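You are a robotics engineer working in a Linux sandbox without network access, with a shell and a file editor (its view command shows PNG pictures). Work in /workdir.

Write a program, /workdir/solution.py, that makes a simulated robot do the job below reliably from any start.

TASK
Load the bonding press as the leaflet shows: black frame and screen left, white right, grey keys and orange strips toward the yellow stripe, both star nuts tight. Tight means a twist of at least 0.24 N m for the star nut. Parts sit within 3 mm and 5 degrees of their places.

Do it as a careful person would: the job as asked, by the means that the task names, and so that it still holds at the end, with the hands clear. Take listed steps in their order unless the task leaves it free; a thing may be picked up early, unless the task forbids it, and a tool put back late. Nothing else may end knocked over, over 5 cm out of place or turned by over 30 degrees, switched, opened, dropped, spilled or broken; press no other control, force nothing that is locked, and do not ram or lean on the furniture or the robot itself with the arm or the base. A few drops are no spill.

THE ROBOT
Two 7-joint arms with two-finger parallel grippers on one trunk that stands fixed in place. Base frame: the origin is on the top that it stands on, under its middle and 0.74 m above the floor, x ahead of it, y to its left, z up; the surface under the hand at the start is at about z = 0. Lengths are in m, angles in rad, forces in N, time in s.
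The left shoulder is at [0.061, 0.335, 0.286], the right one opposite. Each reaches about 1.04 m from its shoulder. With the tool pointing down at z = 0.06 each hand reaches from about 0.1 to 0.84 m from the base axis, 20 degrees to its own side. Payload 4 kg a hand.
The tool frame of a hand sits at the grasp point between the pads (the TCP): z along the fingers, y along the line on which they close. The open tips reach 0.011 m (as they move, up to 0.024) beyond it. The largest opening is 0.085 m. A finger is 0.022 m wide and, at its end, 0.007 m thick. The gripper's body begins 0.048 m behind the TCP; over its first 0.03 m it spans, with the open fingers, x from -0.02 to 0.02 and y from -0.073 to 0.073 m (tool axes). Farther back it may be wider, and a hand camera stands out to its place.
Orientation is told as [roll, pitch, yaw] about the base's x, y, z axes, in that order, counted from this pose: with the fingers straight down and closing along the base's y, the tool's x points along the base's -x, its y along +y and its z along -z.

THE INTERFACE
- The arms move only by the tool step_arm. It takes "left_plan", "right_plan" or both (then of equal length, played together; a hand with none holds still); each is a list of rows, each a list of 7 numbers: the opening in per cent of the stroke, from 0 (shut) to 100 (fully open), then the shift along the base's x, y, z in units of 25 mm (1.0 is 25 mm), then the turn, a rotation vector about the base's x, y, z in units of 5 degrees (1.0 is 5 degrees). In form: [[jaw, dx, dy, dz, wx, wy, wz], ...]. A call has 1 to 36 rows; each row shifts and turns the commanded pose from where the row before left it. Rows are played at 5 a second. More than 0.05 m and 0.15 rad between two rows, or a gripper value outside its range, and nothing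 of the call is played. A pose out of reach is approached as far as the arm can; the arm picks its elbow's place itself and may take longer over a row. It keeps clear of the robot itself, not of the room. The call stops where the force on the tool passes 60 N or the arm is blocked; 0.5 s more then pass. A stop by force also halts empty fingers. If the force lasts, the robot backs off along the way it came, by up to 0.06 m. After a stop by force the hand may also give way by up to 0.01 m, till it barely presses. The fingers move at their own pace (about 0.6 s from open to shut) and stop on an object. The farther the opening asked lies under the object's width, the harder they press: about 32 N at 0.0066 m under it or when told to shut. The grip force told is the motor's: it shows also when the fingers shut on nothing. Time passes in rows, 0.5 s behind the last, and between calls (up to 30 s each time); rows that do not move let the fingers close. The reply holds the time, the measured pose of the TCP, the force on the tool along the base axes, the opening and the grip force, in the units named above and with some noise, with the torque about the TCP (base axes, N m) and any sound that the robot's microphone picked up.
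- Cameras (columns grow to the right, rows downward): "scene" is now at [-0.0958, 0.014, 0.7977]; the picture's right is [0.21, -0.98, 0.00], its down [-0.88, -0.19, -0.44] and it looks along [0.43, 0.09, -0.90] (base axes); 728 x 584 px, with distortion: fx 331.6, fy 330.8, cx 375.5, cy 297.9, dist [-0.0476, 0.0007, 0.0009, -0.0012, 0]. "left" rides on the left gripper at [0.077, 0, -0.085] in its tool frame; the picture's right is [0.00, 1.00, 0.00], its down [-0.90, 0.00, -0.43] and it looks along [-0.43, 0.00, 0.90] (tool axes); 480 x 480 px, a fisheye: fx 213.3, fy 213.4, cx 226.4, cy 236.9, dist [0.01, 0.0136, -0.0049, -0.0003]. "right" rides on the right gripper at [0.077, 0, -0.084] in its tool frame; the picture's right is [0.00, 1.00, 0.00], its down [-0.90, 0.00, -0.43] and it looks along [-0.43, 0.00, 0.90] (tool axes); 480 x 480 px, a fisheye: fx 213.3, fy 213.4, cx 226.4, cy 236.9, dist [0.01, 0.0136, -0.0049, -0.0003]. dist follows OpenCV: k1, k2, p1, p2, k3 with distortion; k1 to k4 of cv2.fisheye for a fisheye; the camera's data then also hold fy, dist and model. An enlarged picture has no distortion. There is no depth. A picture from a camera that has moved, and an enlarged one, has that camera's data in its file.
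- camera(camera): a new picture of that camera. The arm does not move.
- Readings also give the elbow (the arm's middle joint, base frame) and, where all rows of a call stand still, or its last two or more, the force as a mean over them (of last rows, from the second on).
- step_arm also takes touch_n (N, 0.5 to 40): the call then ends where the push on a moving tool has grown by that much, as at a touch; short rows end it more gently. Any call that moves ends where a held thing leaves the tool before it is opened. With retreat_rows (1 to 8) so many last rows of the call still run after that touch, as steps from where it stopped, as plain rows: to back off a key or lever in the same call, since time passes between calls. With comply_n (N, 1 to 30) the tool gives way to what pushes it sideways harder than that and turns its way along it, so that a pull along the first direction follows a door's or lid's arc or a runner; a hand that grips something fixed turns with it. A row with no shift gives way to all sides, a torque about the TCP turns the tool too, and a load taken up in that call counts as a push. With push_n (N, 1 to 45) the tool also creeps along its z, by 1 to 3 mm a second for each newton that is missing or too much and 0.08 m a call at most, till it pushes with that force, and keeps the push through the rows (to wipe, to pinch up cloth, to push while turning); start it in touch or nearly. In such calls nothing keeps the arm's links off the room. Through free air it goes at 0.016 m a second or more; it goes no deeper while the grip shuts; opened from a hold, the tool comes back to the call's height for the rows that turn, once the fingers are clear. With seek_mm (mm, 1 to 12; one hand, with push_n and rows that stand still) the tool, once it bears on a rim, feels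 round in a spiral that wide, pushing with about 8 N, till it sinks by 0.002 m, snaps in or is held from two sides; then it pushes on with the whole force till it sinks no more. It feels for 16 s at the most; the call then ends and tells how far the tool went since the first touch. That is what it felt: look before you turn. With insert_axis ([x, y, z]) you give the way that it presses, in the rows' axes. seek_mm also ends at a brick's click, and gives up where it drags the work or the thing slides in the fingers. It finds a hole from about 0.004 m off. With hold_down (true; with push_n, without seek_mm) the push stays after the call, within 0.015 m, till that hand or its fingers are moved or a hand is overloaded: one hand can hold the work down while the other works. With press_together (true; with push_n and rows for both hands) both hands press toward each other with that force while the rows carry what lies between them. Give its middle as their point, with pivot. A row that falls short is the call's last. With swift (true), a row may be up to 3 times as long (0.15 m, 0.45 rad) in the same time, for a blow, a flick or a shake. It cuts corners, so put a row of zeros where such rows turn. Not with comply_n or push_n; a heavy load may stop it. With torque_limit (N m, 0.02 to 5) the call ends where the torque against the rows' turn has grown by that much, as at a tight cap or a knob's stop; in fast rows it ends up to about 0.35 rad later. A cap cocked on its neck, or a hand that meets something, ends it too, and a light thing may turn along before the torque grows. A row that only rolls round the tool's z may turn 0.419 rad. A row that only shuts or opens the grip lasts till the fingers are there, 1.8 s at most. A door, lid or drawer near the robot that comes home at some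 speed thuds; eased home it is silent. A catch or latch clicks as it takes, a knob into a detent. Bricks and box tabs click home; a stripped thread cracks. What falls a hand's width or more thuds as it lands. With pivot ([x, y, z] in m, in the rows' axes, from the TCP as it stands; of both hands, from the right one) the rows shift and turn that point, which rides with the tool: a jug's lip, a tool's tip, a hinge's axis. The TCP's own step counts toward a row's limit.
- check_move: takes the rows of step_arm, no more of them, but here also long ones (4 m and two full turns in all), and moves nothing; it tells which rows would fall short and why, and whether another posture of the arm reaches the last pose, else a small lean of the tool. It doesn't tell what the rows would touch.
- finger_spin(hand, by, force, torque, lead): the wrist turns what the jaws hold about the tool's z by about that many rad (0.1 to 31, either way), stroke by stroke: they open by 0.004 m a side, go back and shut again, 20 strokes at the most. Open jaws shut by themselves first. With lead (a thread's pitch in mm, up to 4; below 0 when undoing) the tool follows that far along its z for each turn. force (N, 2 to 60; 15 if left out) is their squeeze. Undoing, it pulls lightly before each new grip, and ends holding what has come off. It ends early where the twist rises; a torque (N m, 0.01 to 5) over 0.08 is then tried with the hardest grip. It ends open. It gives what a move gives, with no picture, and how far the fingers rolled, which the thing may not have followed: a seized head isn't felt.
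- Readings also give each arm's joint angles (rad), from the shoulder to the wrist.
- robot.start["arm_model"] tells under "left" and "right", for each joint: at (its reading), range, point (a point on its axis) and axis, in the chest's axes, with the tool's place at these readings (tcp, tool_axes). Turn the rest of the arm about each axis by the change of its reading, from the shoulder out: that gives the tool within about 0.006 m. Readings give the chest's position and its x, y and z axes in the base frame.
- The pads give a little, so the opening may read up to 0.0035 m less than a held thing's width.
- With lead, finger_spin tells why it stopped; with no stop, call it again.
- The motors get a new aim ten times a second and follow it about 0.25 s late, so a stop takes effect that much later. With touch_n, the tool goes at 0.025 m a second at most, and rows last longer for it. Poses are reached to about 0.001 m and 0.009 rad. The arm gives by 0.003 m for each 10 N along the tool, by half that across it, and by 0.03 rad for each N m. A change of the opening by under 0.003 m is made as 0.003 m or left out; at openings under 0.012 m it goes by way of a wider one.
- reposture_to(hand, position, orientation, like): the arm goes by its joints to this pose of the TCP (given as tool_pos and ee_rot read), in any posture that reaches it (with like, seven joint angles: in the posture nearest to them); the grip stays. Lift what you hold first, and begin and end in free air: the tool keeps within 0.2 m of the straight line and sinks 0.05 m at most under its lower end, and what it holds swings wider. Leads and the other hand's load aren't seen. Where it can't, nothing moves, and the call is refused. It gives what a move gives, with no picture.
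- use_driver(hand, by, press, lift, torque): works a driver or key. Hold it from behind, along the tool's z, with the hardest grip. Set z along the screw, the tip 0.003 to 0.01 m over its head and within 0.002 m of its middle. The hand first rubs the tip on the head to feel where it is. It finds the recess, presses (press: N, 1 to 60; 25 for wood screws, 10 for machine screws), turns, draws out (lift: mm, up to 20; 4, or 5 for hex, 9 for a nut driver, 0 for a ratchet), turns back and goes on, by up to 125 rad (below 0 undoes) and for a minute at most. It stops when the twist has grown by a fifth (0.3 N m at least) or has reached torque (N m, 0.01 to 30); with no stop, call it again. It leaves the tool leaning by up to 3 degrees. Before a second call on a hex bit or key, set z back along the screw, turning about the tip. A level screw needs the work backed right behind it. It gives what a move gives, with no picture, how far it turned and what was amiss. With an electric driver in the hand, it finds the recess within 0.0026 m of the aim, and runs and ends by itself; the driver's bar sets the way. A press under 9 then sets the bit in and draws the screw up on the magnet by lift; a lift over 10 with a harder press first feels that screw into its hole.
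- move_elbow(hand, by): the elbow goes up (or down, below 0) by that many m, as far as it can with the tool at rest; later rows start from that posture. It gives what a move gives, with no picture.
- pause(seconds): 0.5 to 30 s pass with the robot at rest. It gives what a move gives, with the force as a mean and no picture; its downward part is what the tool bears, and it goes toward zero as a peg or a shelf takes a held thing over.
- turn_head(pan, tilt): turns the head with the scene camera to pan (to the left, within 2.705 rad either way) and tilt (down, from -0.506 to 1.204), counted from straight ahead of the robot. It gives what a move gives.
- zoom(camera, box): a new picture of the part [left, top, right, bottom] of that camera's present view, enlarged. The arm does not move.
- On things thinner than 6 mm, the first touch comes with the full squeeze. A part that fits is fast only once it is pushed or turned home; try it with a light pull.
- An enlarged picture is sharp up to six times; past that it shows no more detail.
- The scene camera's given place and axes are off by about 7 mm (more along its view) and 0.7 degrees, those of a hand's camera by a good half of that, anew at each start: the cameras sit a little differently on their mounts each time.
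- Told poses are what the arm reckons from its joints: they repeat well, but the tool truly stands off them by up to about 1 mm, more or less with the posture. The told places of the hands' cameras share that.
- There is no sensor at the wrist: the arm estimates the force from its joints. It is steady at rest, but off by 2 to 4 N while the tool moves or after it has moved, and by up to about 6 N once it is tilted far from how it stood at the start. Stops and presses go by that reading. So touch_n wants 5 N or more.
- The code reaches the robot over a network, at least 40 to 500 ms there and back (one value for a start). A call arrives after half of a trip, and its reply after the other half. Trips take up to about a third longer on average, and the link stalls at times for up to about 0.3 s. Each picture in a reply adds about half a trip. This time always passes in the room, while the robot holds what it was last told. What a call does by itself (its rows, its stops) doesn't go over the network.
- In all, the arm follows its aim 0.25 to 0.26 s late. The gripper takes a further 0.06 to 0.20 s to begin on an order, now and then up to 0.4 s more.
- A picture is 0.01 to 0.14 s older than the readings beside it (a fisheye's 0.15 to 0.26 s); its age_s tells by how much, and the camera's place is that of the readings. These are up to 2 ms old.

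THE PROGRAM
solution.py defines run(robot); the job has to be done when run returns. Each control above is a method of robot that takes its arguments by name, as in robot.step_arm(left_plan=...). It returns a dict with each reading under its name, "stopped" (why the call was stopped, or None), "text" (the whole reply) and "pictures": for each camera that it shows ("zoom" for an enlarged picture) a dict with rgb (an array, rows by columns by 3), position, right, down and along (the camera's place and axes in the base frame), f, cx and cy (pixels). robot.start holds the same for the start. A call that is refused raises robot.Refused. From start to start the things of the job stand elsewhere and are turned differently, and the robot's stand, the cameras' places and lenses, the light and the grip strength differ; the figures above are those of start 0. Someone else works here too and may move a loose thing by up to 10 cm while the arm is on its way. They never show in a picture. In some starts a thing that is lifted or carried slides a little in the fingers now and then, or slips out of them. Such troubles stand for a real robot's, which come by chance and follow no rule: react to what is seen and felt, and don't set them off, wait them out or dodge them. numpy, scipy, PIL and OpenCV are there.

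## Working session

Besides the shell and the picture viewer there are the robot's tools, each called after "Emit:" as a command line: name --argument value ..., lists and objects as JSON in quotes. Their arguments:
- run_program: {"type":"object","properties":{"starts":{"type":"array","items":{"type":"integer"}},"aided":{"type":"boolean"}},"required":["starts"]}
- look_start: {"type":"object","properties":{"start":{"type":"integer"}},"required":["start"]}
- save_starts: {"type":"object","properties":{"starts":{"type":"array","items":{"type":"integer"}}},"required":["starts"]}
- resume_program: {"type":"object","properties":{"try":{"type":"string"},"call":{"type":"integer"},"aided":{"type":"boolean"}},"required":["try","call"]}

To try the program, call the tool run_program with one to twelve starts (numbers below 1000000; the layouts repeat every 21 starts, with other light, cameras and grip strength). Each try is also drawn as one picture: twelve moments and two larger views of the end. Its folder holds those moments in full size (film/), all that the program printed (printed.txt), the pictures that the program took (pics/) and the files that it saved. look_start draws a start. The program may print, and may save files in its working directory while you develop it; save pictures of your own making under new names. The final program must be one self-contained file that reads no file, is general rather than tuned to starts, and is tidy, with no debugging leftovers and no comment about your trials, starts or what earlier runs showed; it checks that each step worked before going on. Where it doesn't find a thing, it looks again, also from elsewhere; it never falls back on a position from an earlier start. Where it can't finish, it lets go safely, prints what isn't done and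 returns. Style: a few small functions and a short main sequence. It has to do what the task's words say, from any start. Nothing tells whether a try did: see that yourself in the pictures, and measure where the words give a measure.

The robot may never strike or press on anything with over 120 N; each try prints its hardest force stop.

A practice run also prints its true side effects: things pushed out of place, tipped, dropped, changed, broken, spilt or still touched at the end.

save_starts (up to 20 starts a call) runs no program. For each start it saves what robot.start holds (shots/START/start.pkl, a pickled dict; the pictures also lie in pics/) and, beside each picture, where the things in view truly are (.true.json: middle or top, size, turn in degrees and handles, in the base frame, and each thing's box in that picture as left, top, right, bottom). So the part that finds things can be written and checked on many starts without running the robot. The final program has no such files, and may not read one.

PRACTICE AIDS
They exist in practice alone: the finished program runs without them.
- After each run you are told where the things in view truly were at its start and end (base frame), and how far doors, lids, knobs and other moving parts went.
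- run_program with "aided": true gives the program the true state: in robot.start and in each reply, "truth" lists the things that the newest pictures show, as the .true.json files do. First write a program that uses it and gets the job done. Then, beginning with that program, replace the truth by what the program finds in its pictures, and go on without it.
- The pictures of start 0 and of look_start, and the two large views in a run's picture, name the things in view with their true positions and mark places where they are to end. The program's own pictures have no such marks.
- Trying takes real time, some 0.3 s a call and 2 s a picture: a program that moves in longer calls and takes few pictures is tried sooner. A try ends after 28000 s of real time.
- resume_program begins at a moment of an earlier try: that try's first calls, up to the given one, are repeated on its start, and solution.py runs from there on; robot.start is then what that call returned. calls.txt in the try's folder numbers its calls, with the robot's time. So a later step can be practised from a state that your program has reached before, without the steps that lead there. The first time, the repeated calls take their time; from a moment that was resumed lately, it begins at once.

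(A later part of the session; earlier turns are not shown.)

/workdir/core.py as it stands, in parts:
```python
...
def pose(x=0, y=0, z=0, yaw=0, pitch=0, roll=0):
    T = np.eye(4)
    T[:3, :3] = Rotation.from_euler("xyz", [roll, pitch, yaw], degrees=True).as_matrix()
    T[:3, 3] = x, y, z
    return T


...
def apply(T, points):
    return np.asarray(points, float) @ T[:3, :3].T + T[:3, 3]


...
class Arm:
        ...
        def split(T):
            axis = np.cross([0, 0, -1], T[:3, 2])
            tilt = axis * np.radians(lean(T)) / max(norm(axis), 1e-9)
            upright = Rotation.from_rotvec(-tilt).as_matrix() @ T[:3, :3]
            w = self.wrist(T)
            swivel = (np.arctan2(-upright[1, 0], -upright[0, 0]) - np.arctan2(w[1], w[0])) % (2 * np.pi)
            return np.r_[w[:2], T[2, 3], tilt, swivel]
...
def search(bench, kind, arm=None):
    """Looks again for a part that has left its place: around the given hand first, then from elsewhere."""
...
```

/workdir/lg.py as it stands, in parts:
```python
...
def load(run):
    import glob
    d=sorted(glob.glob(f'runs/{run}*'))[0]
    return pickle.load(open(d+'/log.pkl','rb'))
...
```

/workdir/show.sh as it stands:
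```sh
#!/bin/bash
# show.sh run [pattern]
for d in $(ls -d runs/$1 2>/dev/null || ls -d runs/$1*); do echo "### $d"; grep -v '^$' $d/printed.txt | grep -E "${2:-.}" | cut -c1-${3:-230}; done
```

View /workdir/view/b1.png

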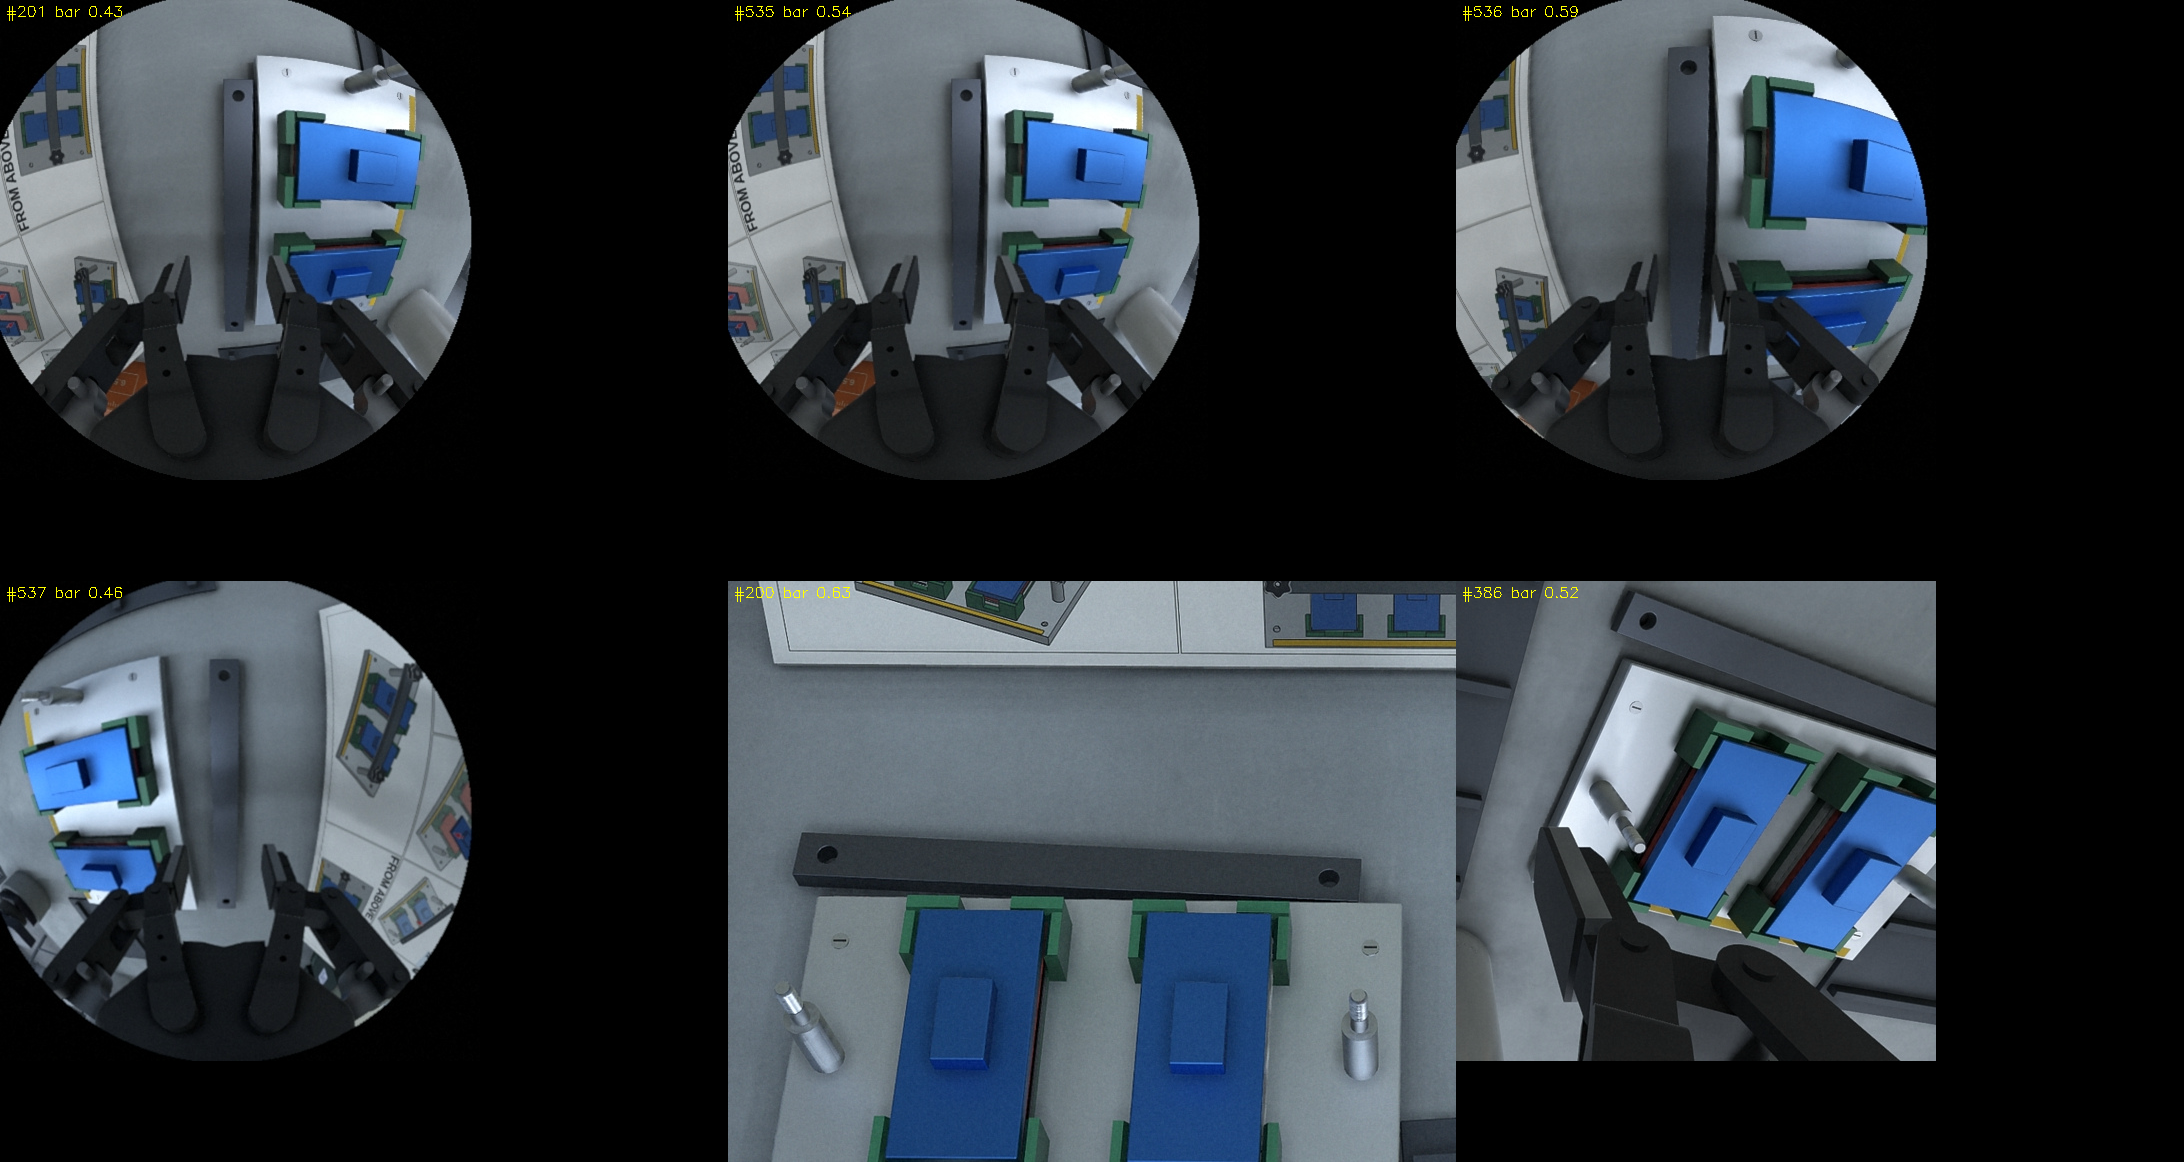

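```bash
cd /workdir && ./show.sh 016_start13 . 200 | awk '/== white frame/,/== black screen/' | head -70; ./show.sh 016_start16 . 200 | awk '/== mould/,/== black frame/' | head -120
```

```text
== white frame -1 at call [258.7, 182]
 [182] route <white frame [210.02 393.53  10.71 177.03   0.06  -0.01]> -> <left cost 22 grip [ -8.2    0.    20.23   0.   -25.     0.  ] to [  0. -52.  24. 180.]>
 [189] look_at <white frame [209.54 393.29  13.52 177.01   0.05  -0.01]> -> view q=0.91/1 #56 truth [211 393  17] 87.0 t0
 [192] look_at <white frame [209.46 393.36  14.17 176.91   0.04  -0.01]> -> view q=0.73/54 #57 truth [211 393  17] 87.0 t0
 [192] approach -> there
      jaws 50: width 58.0 squeeze 22.3 z 34.3 F [-0.5, -0.4, 0.1] tq before 0.08
 [195] grasp -> True
 [202] in_hand -> [[   2.96    0.64   25.65 -180.    -27.56  179.95], [view, view]] q=0.52/30 #58
 [202] sight -> [207.78 100.02  -0.07  -0.04  -0.01  -0.01] q=0.75/1 #58
 [207] in_hand -> [[   3.08    0.61   25.55 -179.94  -27.55  179.95], [view, view]] q=0.53/30 #60
 [207] sight -> [207.86 100.33   0.3   -0.08  -0.02  -0.01] q=0.63/1 #60
 [209] bear_down -> True short 0.3
 [209] set_in -> True
      jaws 66: width 66.4 squeeze 0.1 z 48.7 F [-1.3, 0.0, -0.2] tq before 0.16
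 [214] look_at <white frame [207.51  48.4   24.59 179.85   0.22  -0.02]> -> None q=0.31/54 #62 truth [209  49  27] 90.0 t0
 [214] inspect -> gone truth [209  49  27] 90.0 t0
 [239] detect right white frame -> [[208.18  50.43  22.5  179.78  -0.04  -0.  ]] q=0.97/23 #72
 [239] search white frame -> <white frame [208.18  50.43  22.5  179.78  -0.04  -0.  ]>
 [239] route <white frame [208.18  50.43  22.5  179.78  -0.04  -0.  ]> -> <right cost 4 grip [  0.    0.   17.4 180.   -0.    0. ] to [  0. -52.  24.  -0.]>
 [244] look_at <white frame [209.6   50.12  23.45 179.81   0.02   0.01]> -> view q=0.91/1 #73 truth [209  49  27] 90.0 t0
 [247] look_at <white frame [209.81  50.4   23.89 179.81  -0.01  -0.  ]> -> view q=0.72/2 #74 truth [209  49  27] 90.0 t0
 [247] approach -> there
      jaws 50: width 58.0 squeeze 23.0 z 42.0 F [-1.5, -2.5, 0.9] tq before -0.03
 [250] grasp -> True
   STOP [369.0, 252] step_arm stopped in row 28 (right hand): the held thing left the tool; the commanded pose is now the measured one
 [252] set_in -> False
      jaws 66: width 66.4 squeeze 0.1 z 117.4 F [-0.1, 1.5, -0.1] tq before -0.11
 [257] look_at <white frame [207.16  49.61  99.18   0.01   0.11   0.34]> -> None q=0.20/54 #75 truth [224  40  46] -90.0 t0
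 [257] inspect -> gone truth [224  40  46] -90.0 t0
 [295] detect right white frame -> [[223.57  41.88  42.01  -0.43   0.01  -0.01]] q=1.00/25 #91
 [295] search white frame -> <white frame [223.57  41.88  42.01  -0.43   0.01  -0.01]>
 [295] route <white frame [223.57  41.88  42.01  -0.43   0.01  -0.01]> -> <right cost 4 grip [ 1.69  0.   18.29  0.    5.    0.  ] to [  0. -52.  24.  -0.]>
 [298] look_at <white frame [224.54  41.36  42.7   -0.23  -0.02  -0.01]> -> view q=0.98/1 #92 truth [224  40  46] -90.0 t0
 [301] look_at <white frame [224.45  41.92  43.33  -0.38  -0.04  -0.  ]> -> view q=0.84/2 #93 truth [224  40  46] -90.0 t0
 [301] approach -> there
      jaws 50: width 58.0 squeeze 22.4 z 61.5 F [-0.8, 0.2, 1.4] tq before 0.0
 [304] grasp -> True
 [311] in_hand -> [[  -0.09    1.33   18.09 -179.61    5.35  179.75], [view, view]] q=0.73/1 #94
 [311] sight -> [208.12 101.57  -0.19  -0.22   0.01  -0.02] q=0.65/1 #94
 [316] in_hand -> [[  -0.21    1.33   18.2  -179.67    5.44  179.56], [view, view]] q=0.74/1 #96
 [316] sight -> [208.09 101.81  -0.06  -0.06   0.02  -0.04] q=0.65/1 #96
 [318] bear_down -> True short 0.3
 [318] set_in -> True
      jaws 66: width 66.4 squeeze 0.0 z 42.4 F [0.5, 2.1, 0.8] tq before -0.07
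 [323] look_at <white frame [208.04  50.19  23.91  -0.08  -0.01   0.  ]> -> view q=0.93/1 #98 truth [207  49  27] -90.0 t0
 [325] sight -> [208.09 101.92   0.21  -0.09  -0.01  -0.03] q=0.61/1 #98
 [325] inspect -> seated truth [207  49  27] -90.0 t0 lies [ 0.03  0.26 -0.33  0.01  0.    0.03]
== black screen 1 at call [458.5, 325]
== mould 1 at call [128.6, 84]
 [84] route <mould [277.82 599.56  -0.7  141.26  -0.    -0.01]> -> <left cost 5 grip [  3.45  -0.    23.46 180.   -10.     0.  ] to [ 0. 52. 16. -0.]>
 [90] look_at <mould [277.25 599.6    0.24 141.3   -0.04  -0.02]> -> view q=0.87/1 #33 truth [277 599  14] 51.0 t0
 [93] look_at <mould [277.33 599.41   0.21 141.31  -0.06  -0.02]> -> view q=0.91/1 #34 truth [277 599  14] 51.0 t0
 [93] approach -> there
      jaws 48: width 56.2 squeeze 28.3 z 24.0 F [0.9, 1.6, -0.6] tq before -0.04
 [96] grasp -> True
 [104] in_hand -> [[  1.19   0.33  24.03   0.21  10.19 179.99], [view, view]] q=0.80/1 #35
 [104] sight -> [257.74 149.38   0.46  -0.39   0.01  -0.01] q=0.73/1 #35
 [109] in_hand -> [[  1.34   0.28  23.82   0.25  10.03 179.94], [view, view]] q=0.76/1 #37
 [109] sight -> [257.48 149.4    0.63  -0.38   0.    -0.01] q=0.74/1 #37
      touch [180.4, 111] 9 stopped in row 10  of 10 z 0.0402 [1.1, 1.8, 1.6] bear_down
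 [111] bear_down -> True short -0.1
 [111] set_in -> True
      jaws 64: width 64.4 squeeze 0.1 z 40.2 F [2.1, 1.7, 0.2] tq before 0.25
 [116] look_at <mould [257.56 201.04  16.44  -0.18  -0.03  -0.01]> -> view q=0.92/1 #39 truth [258 202  30] -90.0 t0
 [118] sight -> [257.97 148.88   1.03  -0.21   0.02   0.01] q=0.69/1 #39
 [118] inspect -> seated truth [258 202  30] -90.0 t0 lies [-0.61  0.16 -0.6   0.03 -0.05 -0.02]
== mould -1 at call [188.3, 118]
 [118] route <mould [ 184.01 -354.24   -2.57   84.81   -2.67    1.08]> -> <right cost 27 grip [-14.03   0.    24.69   0.   -45.     0.  ] to [  0. -52.  16. 180.]>
 [125] look_at <mould [ 184.58 -353.04   -0.7    85.51    0.03   -0.  ]> -> view q=0.85/2 #41 truth [ 185 -353   14] 176.0 t0
 [128] look_at <mould [ 184.58 -353.04    0.     85.51    0.      0.  ]> -> None q=0.25/54 #42 truth [ 157 -409   14] 175.0 t0
 [128] approach -> gone
 [134] detect right mould -> [[ 157.   -409.47   -0.1    85.01    0.03    0.01]] q=0.89/21 #44
 [134] search mould -> <mould [ 157.   -409.47   -0.1    85.01    0.03    0.01]>
 [134] route <mould [ 157.   -409.47   -0.1    85.01    0.03    0.01]> -> <right cost 20 grip [-12.76   0.    24.28   0.   -40.     0.  ] to [  0. -52.  16. 180.]>
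 [138] look_at <mould [ 156.28 -408.85   -0.13   85.1     0.03   -0.04]> -> view q=0.93/1 #45 truth [ 157 -409   14] 175.0 t0
 [141] look_at <mould [ 156.58 -408.74   -0.28   84.94    0.01   -0.  ]> -> view q=0.84/2 #46 truth [ 157 -409   14] 175.0 t0
 [141] approach -> there
      jaws 48: width 56.2 squeeze 28.1 z 22.5 F [3.0, 0.5, -1.0] tq before 0.3
 [144] grasp -> True
   STOP [237.0, 145] step_arm stopped in row 5 (right hand): the held thing left the tool; the commanded pose is now the measured one
 [145] set_in -> False
      jaws 64: width 64.1 squeeze 0.1 z 97.6 F [2.6, -0.3, -0.2] tq before 0.06
 [150] look_at <mould [ 156.27 -407.79   75.15   85.16   -0.1    -0.09]> -> None q=0.18/54 #47 truth [ 153 -411   14] 170.0 t0
 [150] inspect -> gone truth [ 153 -411   14] 170.0 t0
 [155] detect right mould -> [[ 152.99 -411.16    0.01   79.79    0.02   -0.02]] q=0.94/21 #49
 [155] search mould -> <mould [ 152.99 -411.16    0.01   79.79    0.02   -0.02]>
 [155] route <mould [ 152.99 -411.16    0.01   79.79    0.02   -0.02]> -> <right cost 21 grip [-12.76   0.    24.28   0.   -40.     0.  ] to [  0. -52.  16. 180.]>
 [159] look_at <mould [ 152.51 -410.7    -0.26   79.73   -0.01   -0.03]> -> view q=0.90/1 #50 truth [ 153 -411   14] 170.0 t0
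 [162] look_at <mould [ 152.64 -410.91   -0.37   79.75    0.03   -0.  ]> -> view q=0.84/2 #51 truth [ 153 -411   14] 170.0 t0
 [162] approach -> there
      jaws 48: width 56.2 squeeze 26.0 z 24.0 F [3.5, -0.1, 2.6] tq before 0.39
 [166] grasp -> True
   STOP [270.0, 167] step_arm stopped in row 5 (right hand): the held thing left the tool; the commanded pose is now the measured one
 [167] set_in -> False
      jaws 64: width 64.1 squeeze 0.0 z 95.2 F [2.6, 1.4, -1.0] tq before 0.07
 [172] look_at <mould [ 153.18 -410.52   70.83   79.56    0.49   -0.09]> -> None q=0.20/54 #52 truth [ 150 -414   14] 174.0 t0
 [172] inspect -> gone truth [ 150 -414   14] 174.0 t0
 [177] detect right mould -> [[ 149.03 -414.89   -0.35   84.02    0.     -0.02]] q=0.95/21 #54
 [177] search mould -> <mould [ 149.03 -414.89   -0.35   84.02    0.     -0.02]>
 [177] route <mould [ 149.03 -414.89   -0.35   84.02    0.     -0.02]> -> <right cost 20 grip [-12.76   0.    24.28   0.   -40.     0.  ] to [  0. -52.  16. 180.]>
 [181] look_at <mould [ 148.9  -414.36   -0.03   83.91    0.02   -0.01]> -> view q=0.94/1 #55 truth [ 150 -414   14] 174.0 t0
 [184] look_at <mould [ 148.86 -414.44   -0.14   83.92    0.01   -0.  ]> -> view q=0.87/1 #56 truth [ 150 -414   14] 174.0 t0
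 [184] approach -> there
      jaws 48: width 56.2 squeeze 25.6 z 23.3 F [1.7, -0.5, 2.3] tq before 0.27
 [187] grasp -> True
 [194] in_hand -> [[   5.54    0.28   26.81 -179.87  -40.97  179.57], [view, view]] q=0.62/30 #57
 [194] sight -> [258.79 150.29   0.64   0.14  -0.     0.01] q=0.81/1 #57
 [199] in_hand -> [[  5.36   0.41  27.19 179.85 -40.89 179.72], [view, view]] q=0.53/30 #59
 [199] sight -> [258.44 151.02   0.51  -0.31   0.     0.  ] q=0.66/1 #59
      touch [322.4, 201] 9 stopped in row 9 ( of 11 z 0.0459 [2.0, 1.4, 2.5] bear_down
 [203] bear_down -> True short 0.0
 [203] set_in -> True
      jaws 64: width 64.4 squeeze 0.0 z 40.5 F [0.8, 0.7, 2.3] tq before 0.58
 [208] look_at <mould [258.33  97.63  15.65 179.7    0.02   0.  ]> -> view q=0.82/2 #61 truth [258  98  30] -90.0 t0
 [210] sight -> [258.59 150.29   0.4    0.08   0.01  -0.  ] q=0.85/1 #61
 [210] inspect -> seated truth [258  98  30] -90.0 t0 lies [-0.33 -0.65 -0.75 -0.38 -0.03  0.  ]
== black frame 1 at call [336.9, 210]
```

```bash
cd /workdir && ./show.sh 016_start19 . 200 | sed -n 1,18p;  ./show.sh 016_start19 . 200 | awk '/== bar/,/== nut/' | head -90
```

```text
### runs/016_start19
 [9] detect None press -> [[263.74 -48.44 -16.    -0.5    0.13  -0.02]] q=0.94/7 #1
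calibrated left [ 3.02 -0.8  -5.2   0.13  0.34  0.14] [257.61 -50.03   0.     0.44   0.     0.  ] [0.9, 0.69, 0.94, 0.66, 0.96, 0.71]
calibrated right [-0.95  0.63 -0.63  0.07  0.13  0.13] [257.94 -49.47   0.    -0.     0.     0.  ] [0.95, 0.69, 0.96, 0.69, 0.85, 0.73]
 [38] detect left mould -> [[309.22 443.09  -0.87 142.17  -0.02   0.02]] q=0.96/6 #9
 [40] detect left black frame -> [[258.78 159.97  12.51   9.3   -0.04   0.01]] q=1.00/6 #10
 [42] detect left white frame -> [[ 243.18  253.97   11.39 -170.65   -0.      0.  ]] q=0.99/6 #11
 [44] detect left black screen -> [[ 388.86  276.62   14.02 -170.63    0.01   -0.01]] q=0.91/6 #12
 [46] detect left white screen -> [[404.05 183.54  14.23   9.29   0.    -0.  ]] q=1.00/6 #13
 [74] detect left nut -> [[456.9  373.56  -1.39 -19.55  -0.    -0.01]] q=1.00/10 #27
 [82] detect right mould -> [[ 196.48 -530.46   -2.93  163.6     0.01   -0.02]] q=0.85/9 #30
 [86] detect right pad -> [[ 250.77 -387.65   12.27    2.33    0.06    0.03], [ 247.22 -292.84   13.1     2.43   -0.06    0.  ]] q=1.00/7 #32
 [90] detect right block -> [[ 365.07 -360.53   -0.19   86.87    0.03   -0.  ], [ 475.44 -438.43   -4.61   75.72    0.94    2.19]] q=1.00/8 #34
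 [92] detect right bar -> [[ 379.92 -131.61    1.39   78.47   -0.01   -0.  ]] q=0.80/7 #35
 [110] detect left nut -> [[459.31 371.18  -1.35  40.18  -0.01   0.01]] q=0.99/10 #43
 [121] detect right nut -> [[457.8  366.     1.38  -6.19   0.     0.  ]] q=0.75/11 #47
 [156] detect left nut -> [[459.49 371.68  -0.96  40.32   0.     0.  ]] q=0.92/9 #60
 [174] detect left nut -> [[458.03 371.73  -1.18  40.31  -0.    -0.  ]] q=0.97/10 #67
== bar 0 at call [946.5, 542]
 [542] route <bar [ 379.92 -131.61    1.39   78.47   -0.01   -0.  ]> -> <right cost 0 grip [  0.     0.    27.03 180.    -0.     0.  ] to [-0.  0. 58. 90.]>
 [547] look_at <bar [ 379.92 -131.61    0.     78.47    0.      0.  ]> -> None q=0.52/54 #158 truth [ 380 -131    6] -101.0 t0
 [547] approach -> gone
 [585] detect right bar -> [[ 380.07 -129.92    0.18   78.61    0.     -0.  ], [ 377.43 -174.74   46.27   78.67    0.      0.  ]] q=0.79/26 #174
 [585] search bar -> <bar [ 380.07 -129.92    0.18   78.61    0.     -0.  ]>
 [585] route <bar [ 380.07 -129.92    0.18   78.61    0.     -0.  ]> -> <right cost 52 grip [  0.     0.    27.03 180.    -0.     0.  ] to [-0.  0. 58. 90.]>
 [589] look_at <bar [ 380.07 -129.92    0.     78.61    0.      0.  ]> -> None q=0.47/54 #175 truth [ 380 -131    6] -101.0 t0
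 [589] approach -> gone
 [626] detect right bar -> [[ 379.51 -131.39    0.73   78.61   -0.01   -0.  ]] q=0.75/24 #190
 [626] search bar -> <bar [ 379.51 -131.39    0.73   78.61   -0.01   -0.  ]>
 [626] route <bar [ 379.51 -131.39    0.73   78.61   -0.01   -0.  ]> -> <right cost 53 grip [  0.     0.    27.03 180.    -0.     0.  ] to [-0.  0. 58. 90.]>
 [630] look_at <bar [ 379.89 -130.94   -0.13   78.41   -0.01    0.  ]> -> view q=0.51/54 #191 truth [ 380 -131    6] -101.0 t0
 [633] look_at <bar [ 379.89 -130.94    0.     78.41    0.      0.  ]> -> None q=0.01/54 #192 truth [ 418 -193    6] -112.0 t0
 [633] approach -> gone
 [641] detect right bar -> [[ 419.19 -193.06    0.83   67.83   -0.01   -0.01]] q=0.81/24 #195
 [641] search bar -> <bar [ 419.19 -193.06    0.83   67.83   -0.01   -0.01]>
 [641] route <bar [ 419.19 -193.06    0.83   67.83   -0.01   -0.01]> -> <right cost 5 grip [ 0.   0.  35.5 60.  -0.   0. ] to [ 178.93 -161.27    0.83   67.83] DRAG>
 [645] look_at <bar [ 417.94 -193.03   -0.26   67.75   -0.01   -0.01]> -> view q=0.86/2 #196 truth [ 418 -193    6] -112.0 t0
 [648] look_at <bar [ 417.52 -193.     -0.15   67.79   -0.01   -0.01]> -> view q=0.91/1 #197 truth [ 418 -193    6] -112.0 t0
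 [648] approach -> there
      jaws 0: width 0.0 squeeze 22.9 z 52.7 F [2.8, -3.0, 0.8] tq before 0.03
 [655] drag -> True
 [655] route <bar [ 438.05 -208.09    0.     67.71    0.      0.  ]> -> <right cost 14 grip [-2.09  0.   27.89  0.   -5.    0.  ] to [-0.  0. 58. 90.]>
 [660] look_at <bar [ 438.67 -210.68    0.     66.26    0.01   -0.  ]> -> view q=0.75/2 #198 truth [ 438 -211    6] -114.0 t0
 [663] look_at <bar [ 438.53 -210.19    0.27   66.36   -0.02   -0.  ]> -> view q=0.78/2 #199 truth [ 438 -211    6] -114.0 t0
 [663] approach -> there
      jaws 16: width 23.9 squeeze 28.5 z 28.4 F [3.2, -4.6, 1.2] tq before -0.02
 [666] grasp -> True
 [672] in_hand -> [[   0.78    0.32   28.98 -179.9    -5.96 -179.86], [view, view]] q=0.80/1 #200
 [672] sight -> [257.58 -48.8    0.15   0.04   0.    -0.  ] q=0.79/1 #200
 [677] in_hand -> [[   0.81    0.3    29.41 -179.89   -6.19 -179.82], [view, view]] q=0.77/1 #202
 [677] sight -> [257.99 -49.13   0.02   0.05   0.01  -0.01] q=0.73/1 #202
      touch [1179.0, 679] 9 stopped in row 34  of 34 z 0.0871 [2.1, -1.8, -0.3] bear_down
 [679] bear_down -> True short -0.3
 [679] set_in -> True
      jaws 32: width 31.5 squeeze 0.2 z 86.8 F [1.6, -2.6, 0.7] tq before -0.08
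 [684] look_at <bar [258.07 -48.65  58.35  89.87   0.01  -0.  ]> -> view q=0.59/54 #204 truth [258 -49  64] -90.0 t0
 [686] sight -> [258.11 -49.06   0.15   0.05   0.     0.  ] q=0.83/1 #204
 [686] inspect -> seated truth [258 -49  64] -90.0 t0 lies [ 0.41  0.04  0.2  -0.18  0.02 -0.  ]
== nut 1 at call [1189.5, 686]
```

```bash
cd /workdir && python3 lg.py 016_start13 b2 3 1.4 1 57 58 62 && python3 lg.py 016_start16 b3 3 1.4 1 56 57 59 && python3 -c "
import cv2,numpy as np
cv2.imwrite('view/b2.png',np.vstack([cv2.imread('view/b2.png'),cv2.imread('view/b3.png')]))"
```

```text
(no output)
```

View /workdir/view/b2.png

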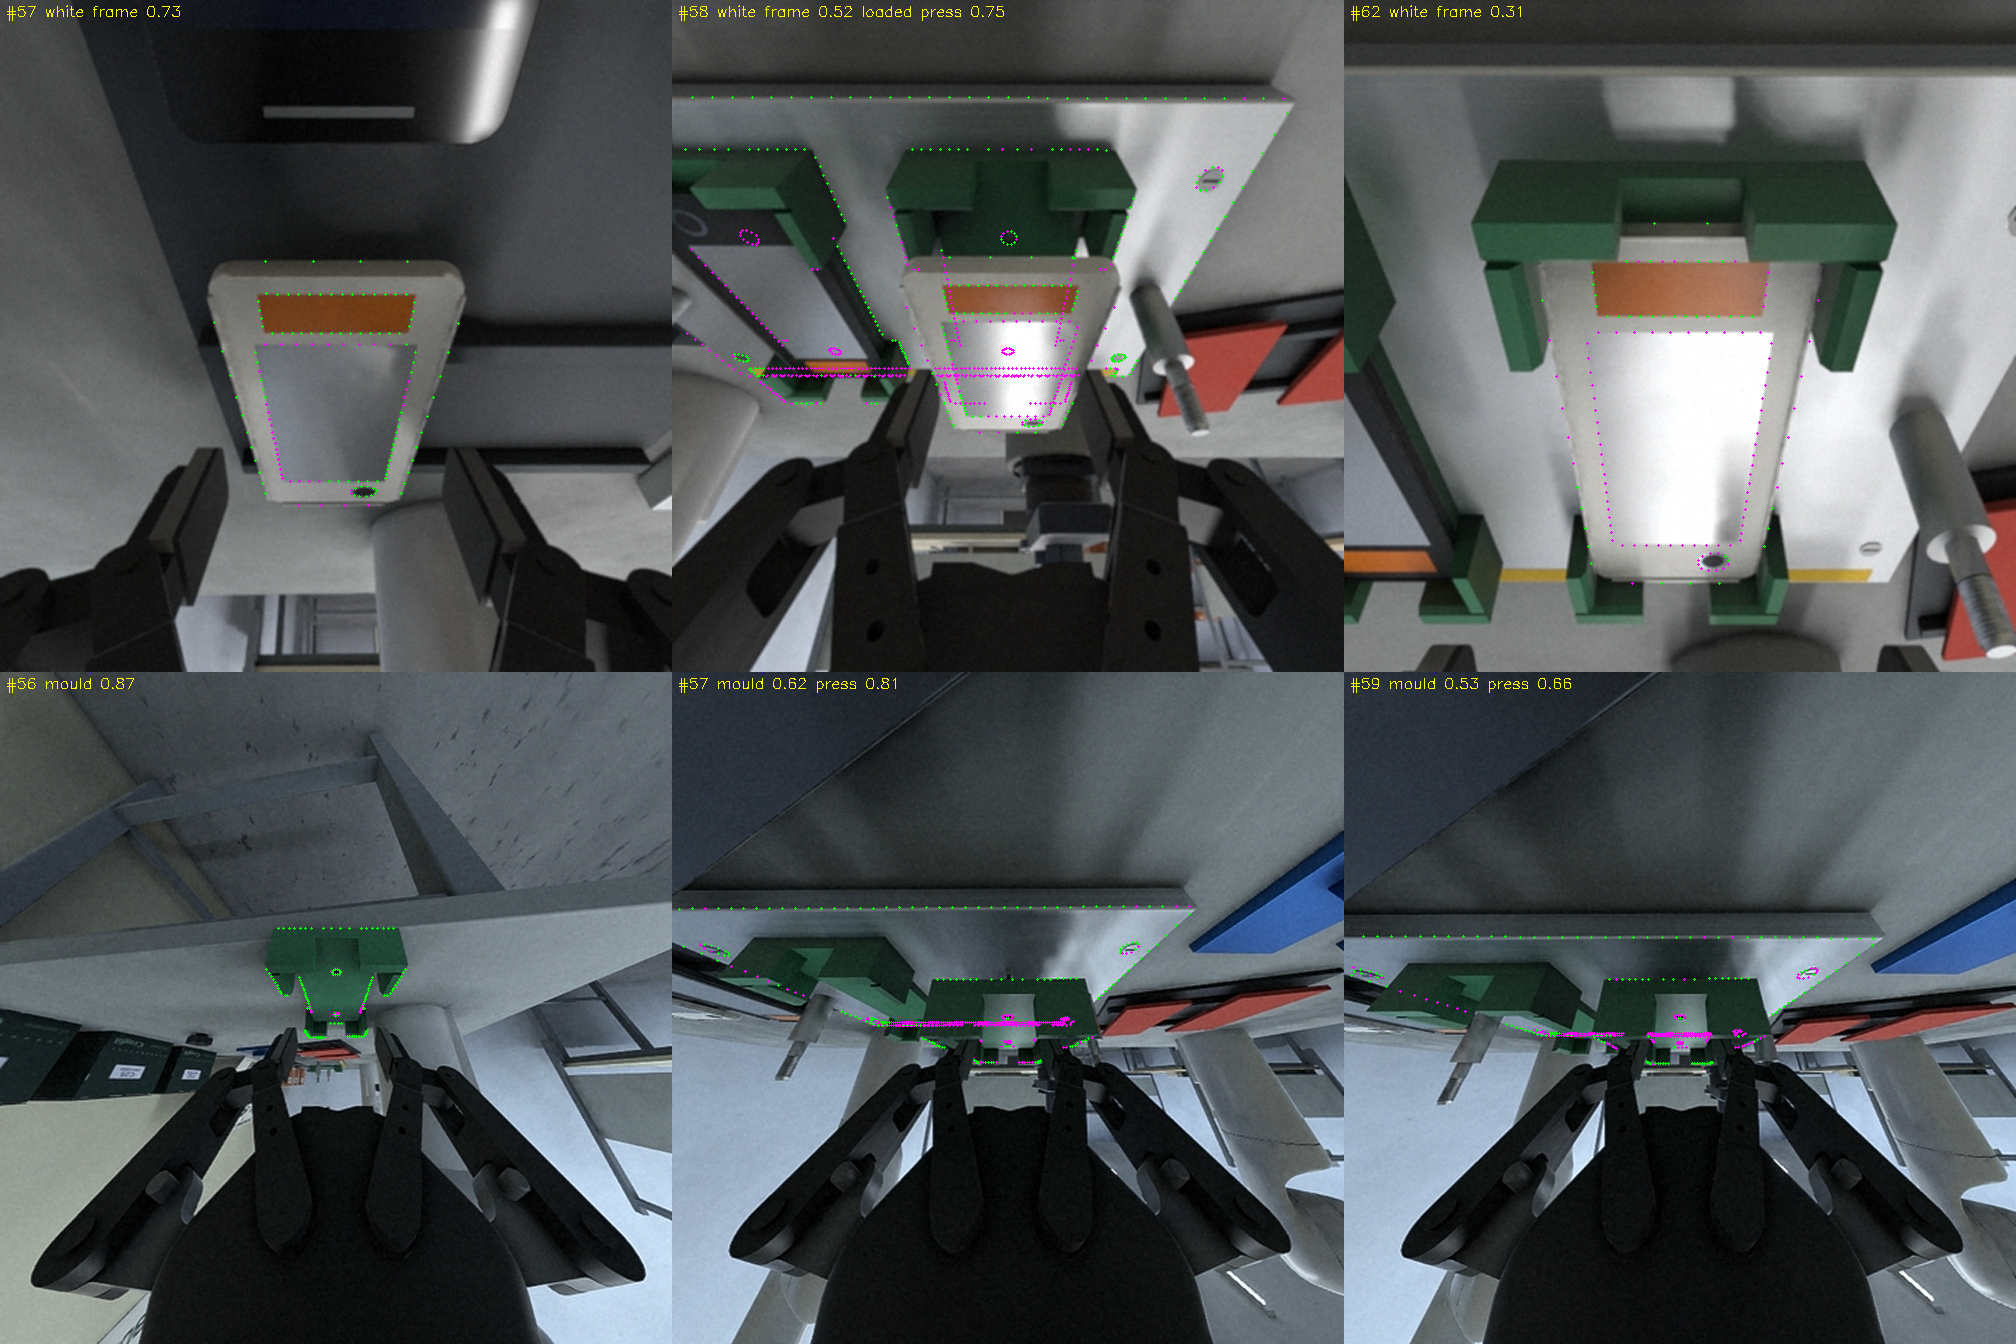

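```bash
cd /workdir && for r in 010 011 012 013 014 015 016; do ./show.sh $r "inspect|^== (black|white)|bear_down|calibrated left" 200 | awk '/###/{print} /calibrated/{print} /== black frame/{p=1} /== pad/{p=0} p' | grep -E "###|calibrated|frame|screen|inspect|bear_down" | awk '/== pad/{exit} {print}' | head -0; done; python3 - <<'P'
import re,glob
for d in sorted(glob.glob('runs/0*')):
    try: t=open(d+'/printed.txt').read()
    except: continue
    cur=None; out=[]
    for l in t.splitlines():
        if l.startswith('== '): cur=l[3:].split(' at')[0]
        if cur and ('frame' in cur or 'screen' in cur):
            if 'bear_down ->' in l: sh=l.split('short')[-1]
            if 'inspect ->' in l and 'seated' in l: out.append(f"   {cur:16s} short{sh:6s}"+l.split('seated')[1])
    if out: print(d); print('\n'.join(out))
P
```

```text
Traceback (most recent call last):
  File "<stdin>", line 10, in <module>
NameError: name 'sh' is not defined
```

```bash
cd /workdir && python3 - <<'P'
import re,glob
for d in sorted(glob.glob('runs/0*')):
    try: t=open(d+'/printed.txt').read()
    except: continue
    cur=None; out=[]; sh='?'; ih=''
    for l in t.splitlines():
        if l.startswith('== '): cur=l[3:].split(' at')[0]
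        if cur and ('frame' in cur or 'screen' in cur):
            if 'bear_down ->' in l: sh=l.split('short')[-1]
            if 'in_hand ->' in l: ih=l.split('[[')[1].split(']')[0]
            if 'inspect ->' in l and 'seated' in l: out.append(f"   {cur:16s} short{sh:6s}"+l.split('seated')[1]+'  held '+ih)
    if out: print(d); print('\n'.join(out))
P
cat shots/0/pics/*scene.true.json | python3 -c "
import json,sys
d=json.load(sys.stdin)
for t in (d if isinstance(d,list) else d['things']): print({k:v for k,v in t.items() if k!='box'})" | cut -c1-220
```

```text
runs/010_start0
   black frame 1    short?       held   1.1    0.71  21.29   0.09  20.19 179.97
   white frame -1   short?       held   0.37   0.77  20.07 180.   -10.31 179.72
   black screen 1   short?       held   0.76   0.66  22.5    0.27  10.36 179.95
   white screen -1  short?       held  -0.4    0.81  19.58   0.04  -0.17 179.95
runs/016_start1
   black frame 1    short 0.5   truth [259 202  27] -90.0 t0 lies [-0.26  0.1   0.08  0.14 -0.08  0.02]  held    1.44    0.51   22.6    -0.     30.16 -179.71
   white frame -1   short 0.3   truth [257  98  27] -90.0 t0 lies [ 0.3  -0.09 -0.29 -0.16 -0.02  0.01]  held  -18.81    0.4    24.42 -179.63   -9.62  179.86
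   black screen 1   short 2.3   truth [259 203  31] -90.0 t0 lies [ 0.74  0.74 -0.05 -0.13 -0.04  0.01]  held  -0.64   1.54  22.47  -0.18   0.13 179.97
   white screen -1  short 1.4   truth [259  99  32] -90.0 t1 lies [ 0.72  0.35  0.   -0.01 -0.06 -0.01]  held    0.86    0.47   20.29    0.31   -0.2  -179.75
runs/016_start13
   black frame 1    short 1.0   truth [208 152  27] -90.0 t0 lies [-0.58  0.28 -0.04  0.03 -0.05 -0.01]  held   -0.01    1.36   16.61    0.14    0.21 -179.79
   white frame -1   short 0.3   truth [207  49  27] -90.0 t0 lies [ 0.03  0.26 -0.33  0.01  0.    0.03]  held   -0.21    1.33   18.2  -179.67    5.44  179.56
   black screen 1   short 2.0   truth [208 153  32] -90.0 t1 lies [ 1.07  1.23  0.73 -0.15  0.02 -0.01]  held    0.22    0.59   20.74 -179.96    5.14 -179.83
   white screen -1  short 2.3   truth [210  48  32] -90.0 t1 lies [ 1.17 -0.41  0.04  0.12 -0.08 -0.01]  held  -0.2    0.7   20.16   0.28   0.15 179.63
runs/016_start16
   black frame 1    short 0.5   truth [259 202  27] -90.0 t0 lies [-0.26  0.04 -0.41  0.02 -0.14 -0.03]  held   0.35   0.47  20.09   0.13  14.97 179.78
   white frame -1   short 0.3   truth [257  98  27] -90.0 t0 lies [ 0.13 -0.27 -0.07 -0.11  0.01 -0.  ]  held  -0.48   0.41  18.06 179.98  -5.14 179.95
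   black screen 1   short 0.8   truth [258 202  31] -90.0 t0 lies [ 0.62 -0.07  0.25  0.21 -0.   -0.03]  held  -0.2    0.5   21.84   0.1   10.02 179.83
   white screen -1  short 1.2   truth [258  98  32] -90.0 t1 lies [ 0.22 -0.37  0.59 -0.06 -0.7   0.53]  held  -0.36   0.46  20.01   0.21   0.07 179.93
runs/016_start19
   black frame 1    short -0.0  truth [259   2  27] -90.0 t0 lies [-0.17 -0.25 -0.33 -0.18 -0.05 -0.03]  held    0.44    0.61   18.18   -0.37    4.93 -179.6 
   white frame -1   short 0.2   truth [ 257 -102   27] -90.0 t0 lies [ 0.3  -0.   -0.26 -0.3   0.03  0.03]  held  -0.64   0.49  20.   179.67 -15.05 179.28
   black screen 1   short 1.5   truth [258   1  32] -90.0 t1 lies [ 0.79 -0.94  0.56 -0.12  0.03 -0.  ]  held    0.39    0.59   19.26  179.88   -0.22 -179.97
   white screen -1  short 0.8   truth [ 260 -102   32] -90.0 t1 lies [ 0.87 -0.47 -0.58  0.11 -0.06 -0.  ]  held   -0.51    0.67   20.28   -0.43    0.09 -179.97
{'name': 'alignment mould', 'centre': [0.072, 0.583, 0.014], 'size': [0.072, 0.14, 0.027], 'yaw': 100.0, 'tilt': 0, 'foot_top_z': [0.0, 0.027]}
{'name': 'black phone frame', 'centre': [0.237, 0.364, 0.017], 'size': [0.058, 0.123, 0.006], 'yaw': -95.0, 'tilt': 0, 'foot_top_z': [0.014, 0.021]}
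{'name': 'black front screen', 'centre': [0.39, 0.445, 0.016], 'size': [0.055, 0.12, 0.004], 'yaw': 85.0, 'tilt': 0, 'foot_top_z': [0.014, 0.018]}
{'name': 'silicone pad', 'centre': [0.218, -0.08, 0.017], 'size': [0.057, 0.122, 0.005], 'yaw': -102.0, 'tilt': 0, 'foot_top_z': [0.014, 0.019]}
{'name': 'pressure block', 'centre': [0.385, -0.071, 0.01], 'size': [0.057, 0.122, 0.02], 'yaw': -94.0, 'tilt': 0, 'foot_top_z': [0.0, 0.02]}
{'name': 'alignment mould', 'centre': [0.236, -0.382, 0.014], 'size': [0.072, 0.14, 0.027], 'yaw': -115.0, 'tilt': 0, 'foot_top_z': [0.0, 0.027]}
{'name': 'white phone frame', 'centre': [0.244, 0.458, 0.017], 'size': [0.058, 0.123, 0.006], 'yaw': 85.0, 'tilt': 0, 'foot_top_z': [0.014, 0.021]}
{'name': 'white front screen', 'centre': [0.382, 0.352, 0.016], 'size': [0.055, 0.12, 0.004], 'yaw': -95.0, 'tilt': 0, 'foot_top_z': [0.014, 0.018]}
{'name': 'silicone pad', 'centre': [0.198, -0.171, 0.017], 'size': [0.057, 0.122, 0.005], 'yaw': -102.0, 'tilt': 0, 'foot_top_z': [0.014, 0.019]}
{'name': 'pressure block', 'centre': [0.393, -0.174, 0.01], 'size': [0.057, 0.122, 0.02], 'yaw': -106.0, 'tilt': 0, 'foot_top_z': [0.0, 0.02]}
{'name': 'bridge bar', 'centre': [0.417, 0.146, 0.006], 'size': [0.274, 0.024, 0.012], 'yaw': -85.0, 'tilt': 0, 'foot_top_z': [0.0, 0.012]}
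{'name': 'star nut', 'centre': [0.337, 0.56, 0.01], 'size': [0.035, 0.035, 0.019], 'yaw': 124.0, 'tilt': 0, 'foot_top_z': [0.0, 0.019]}
{'name': 'star nut', 'centre': [0.329, -0.259, 0.01], 'size': [0.035, 0.035, 0.019], 'yaw': 152.0, 'tilt': 0, 'foot_top_z': [0.0, 0.019]}
{'name': 'press leaflet', 'centre': [0.573, 0.162, 0.133], 'size': [0.42, 0.193, 0.265], 'yaw': -92.0, 'tilt': 0, 'foot_top_z': [0.0, 0.265]}
{'name': 'sealed ampelvo carton', 'centre': [0.611, 0.46, 0.051], 'size': [0.102, 0.191, 0.103], 'yaw': -91.0, 'tilt': 0, 'foot_top_z': [0.0, 0.103]}
{'name': 'ribbed screen rest', 'centre': [0.31, 0.405, 0.007], 'size': [0.18, 0.26, 0.014], 'yaw': -95.0, 'tilt': 0, 'foot_top_z': [0.0, 0.014]}
```

```bash
cd /workdir && python3 - <<'P'
import re,glob,pickle,json,numpy as np
from lg import *
rows={}
for d in sorted(glob.glob('runs/016*')):
    t=open(d+'/printed.txt').read(); L=pickle.load(open(d+'/log.pkl','rb'))
    for l in t.splitlines():
        m=re.search(r'look_at <(.+?) \[(.+?)\]> -> view q=(\S+)/\d+ #(\d+) truth \[(.+?)\]',l)
        if not m: continue
        k=m[1]; p=np.array(m[2].split(),float); q=float(m[3]); tr=np.array(m[5].split(),float)
        T=pose(*p); cam=L['pics'][int(m[4])]['T']
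        e=apply(inv(T),tr); c=apply(inv(T),cam[:3,3])
        if norm(e[:2])>5: continue
        rows.setdefault((k,int(np.sign(c[0]))),[]).append([e[0],e[1],e[2],q,c[2]])
for k in sorted(rows):
    a=np.array(rows[k]); print(k,len(a),'mean',a.mean(0),'sd',a.std(0))
P
```

```text
('bar', -1) 7 mean [ -0.18   0.03   6.31   0.72 162.89] sd [ 0.45  0.28  1.67  0.13 26.97]
('bar', 1) 7 mean [ -0.41   0.73   6.14   0.62 170.38] sd [ 0.34  0.41  0.31  0.05 24.47]
('black frame', 1) 12 mean [  0.71   0.65   2.86   1.   136.3 ] sd [ 0.48  0.41  0.35  0.01 29.86]
('black screen', -1) 11 mean [ -1.17  -0.98  -0.74   0.81 161.35] sd [ 0.85  0.87  5.48  0.13 27.97]
('black screen', 1) 6 mean [  0.34   1.68   2.28   0.85 157.22] sd [ 0.54  0.36  0.49  0.1  34.19]
('block', -1) 16 mean [ -1.1   -1.24  10.46   0.95 163.86] sd [ 0.91  1.14  1.06  0.07 34.56]
('block', 1) 14 mean [  0.86   0.75   9.91   0.97 174.16] sd [ 0.37  0.99  0.42  0.05 23.75]
('mould', -1) 20 mean [ -0.13  -0.81  14.14   0.89 127.8 ] sd [ 0.58  0.45  0.29  0.04 28.97]
('mould', 1) 9 mean [  0.22   0.63  14.04   0.9  149.44] sd [ 0.18  0.23  0.31  0.02 18.07]
('nut', -1) 5 mean [ -0.98  -0.55  10.28   0.84 177.2 ] sd [ 0.14  0.33  0.29  0.08 18.24]
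('nut', 1) 22 mean [  0.4    0.49  10.49   0.92 161.85] sd [ 0.67  0.68  0.49  0.05 29.3 ]
('pad', -1) 3 mean [ -0.68  -0.33   2.77   0.99 159.43] sd [ 0.19  0.12  0.19  0.02 25.16]
('pad', 1) 21 mean [  0.46   1.09   3.09   0.97 146.68] sd [ 0.65  0.34  0.46  0.04 27.75]
('white frame', -1) 14 mean [ -1.13  -0.51   3.02   0.82 141.15] sd [ 0.4   0.7   0.31  0.13 30.5 ]
('white frame', 1) 2 mean [  0.7    1.26   3.33   0.81 149.29] sd [ 0.11  0.14  0.22  0.1  29.44]
('white screen', 1) 12 mean [  0.42   0.48   2.45   0.97 156.74] sd [ 0.44  0.28  0.57  0.02 26.97]
```

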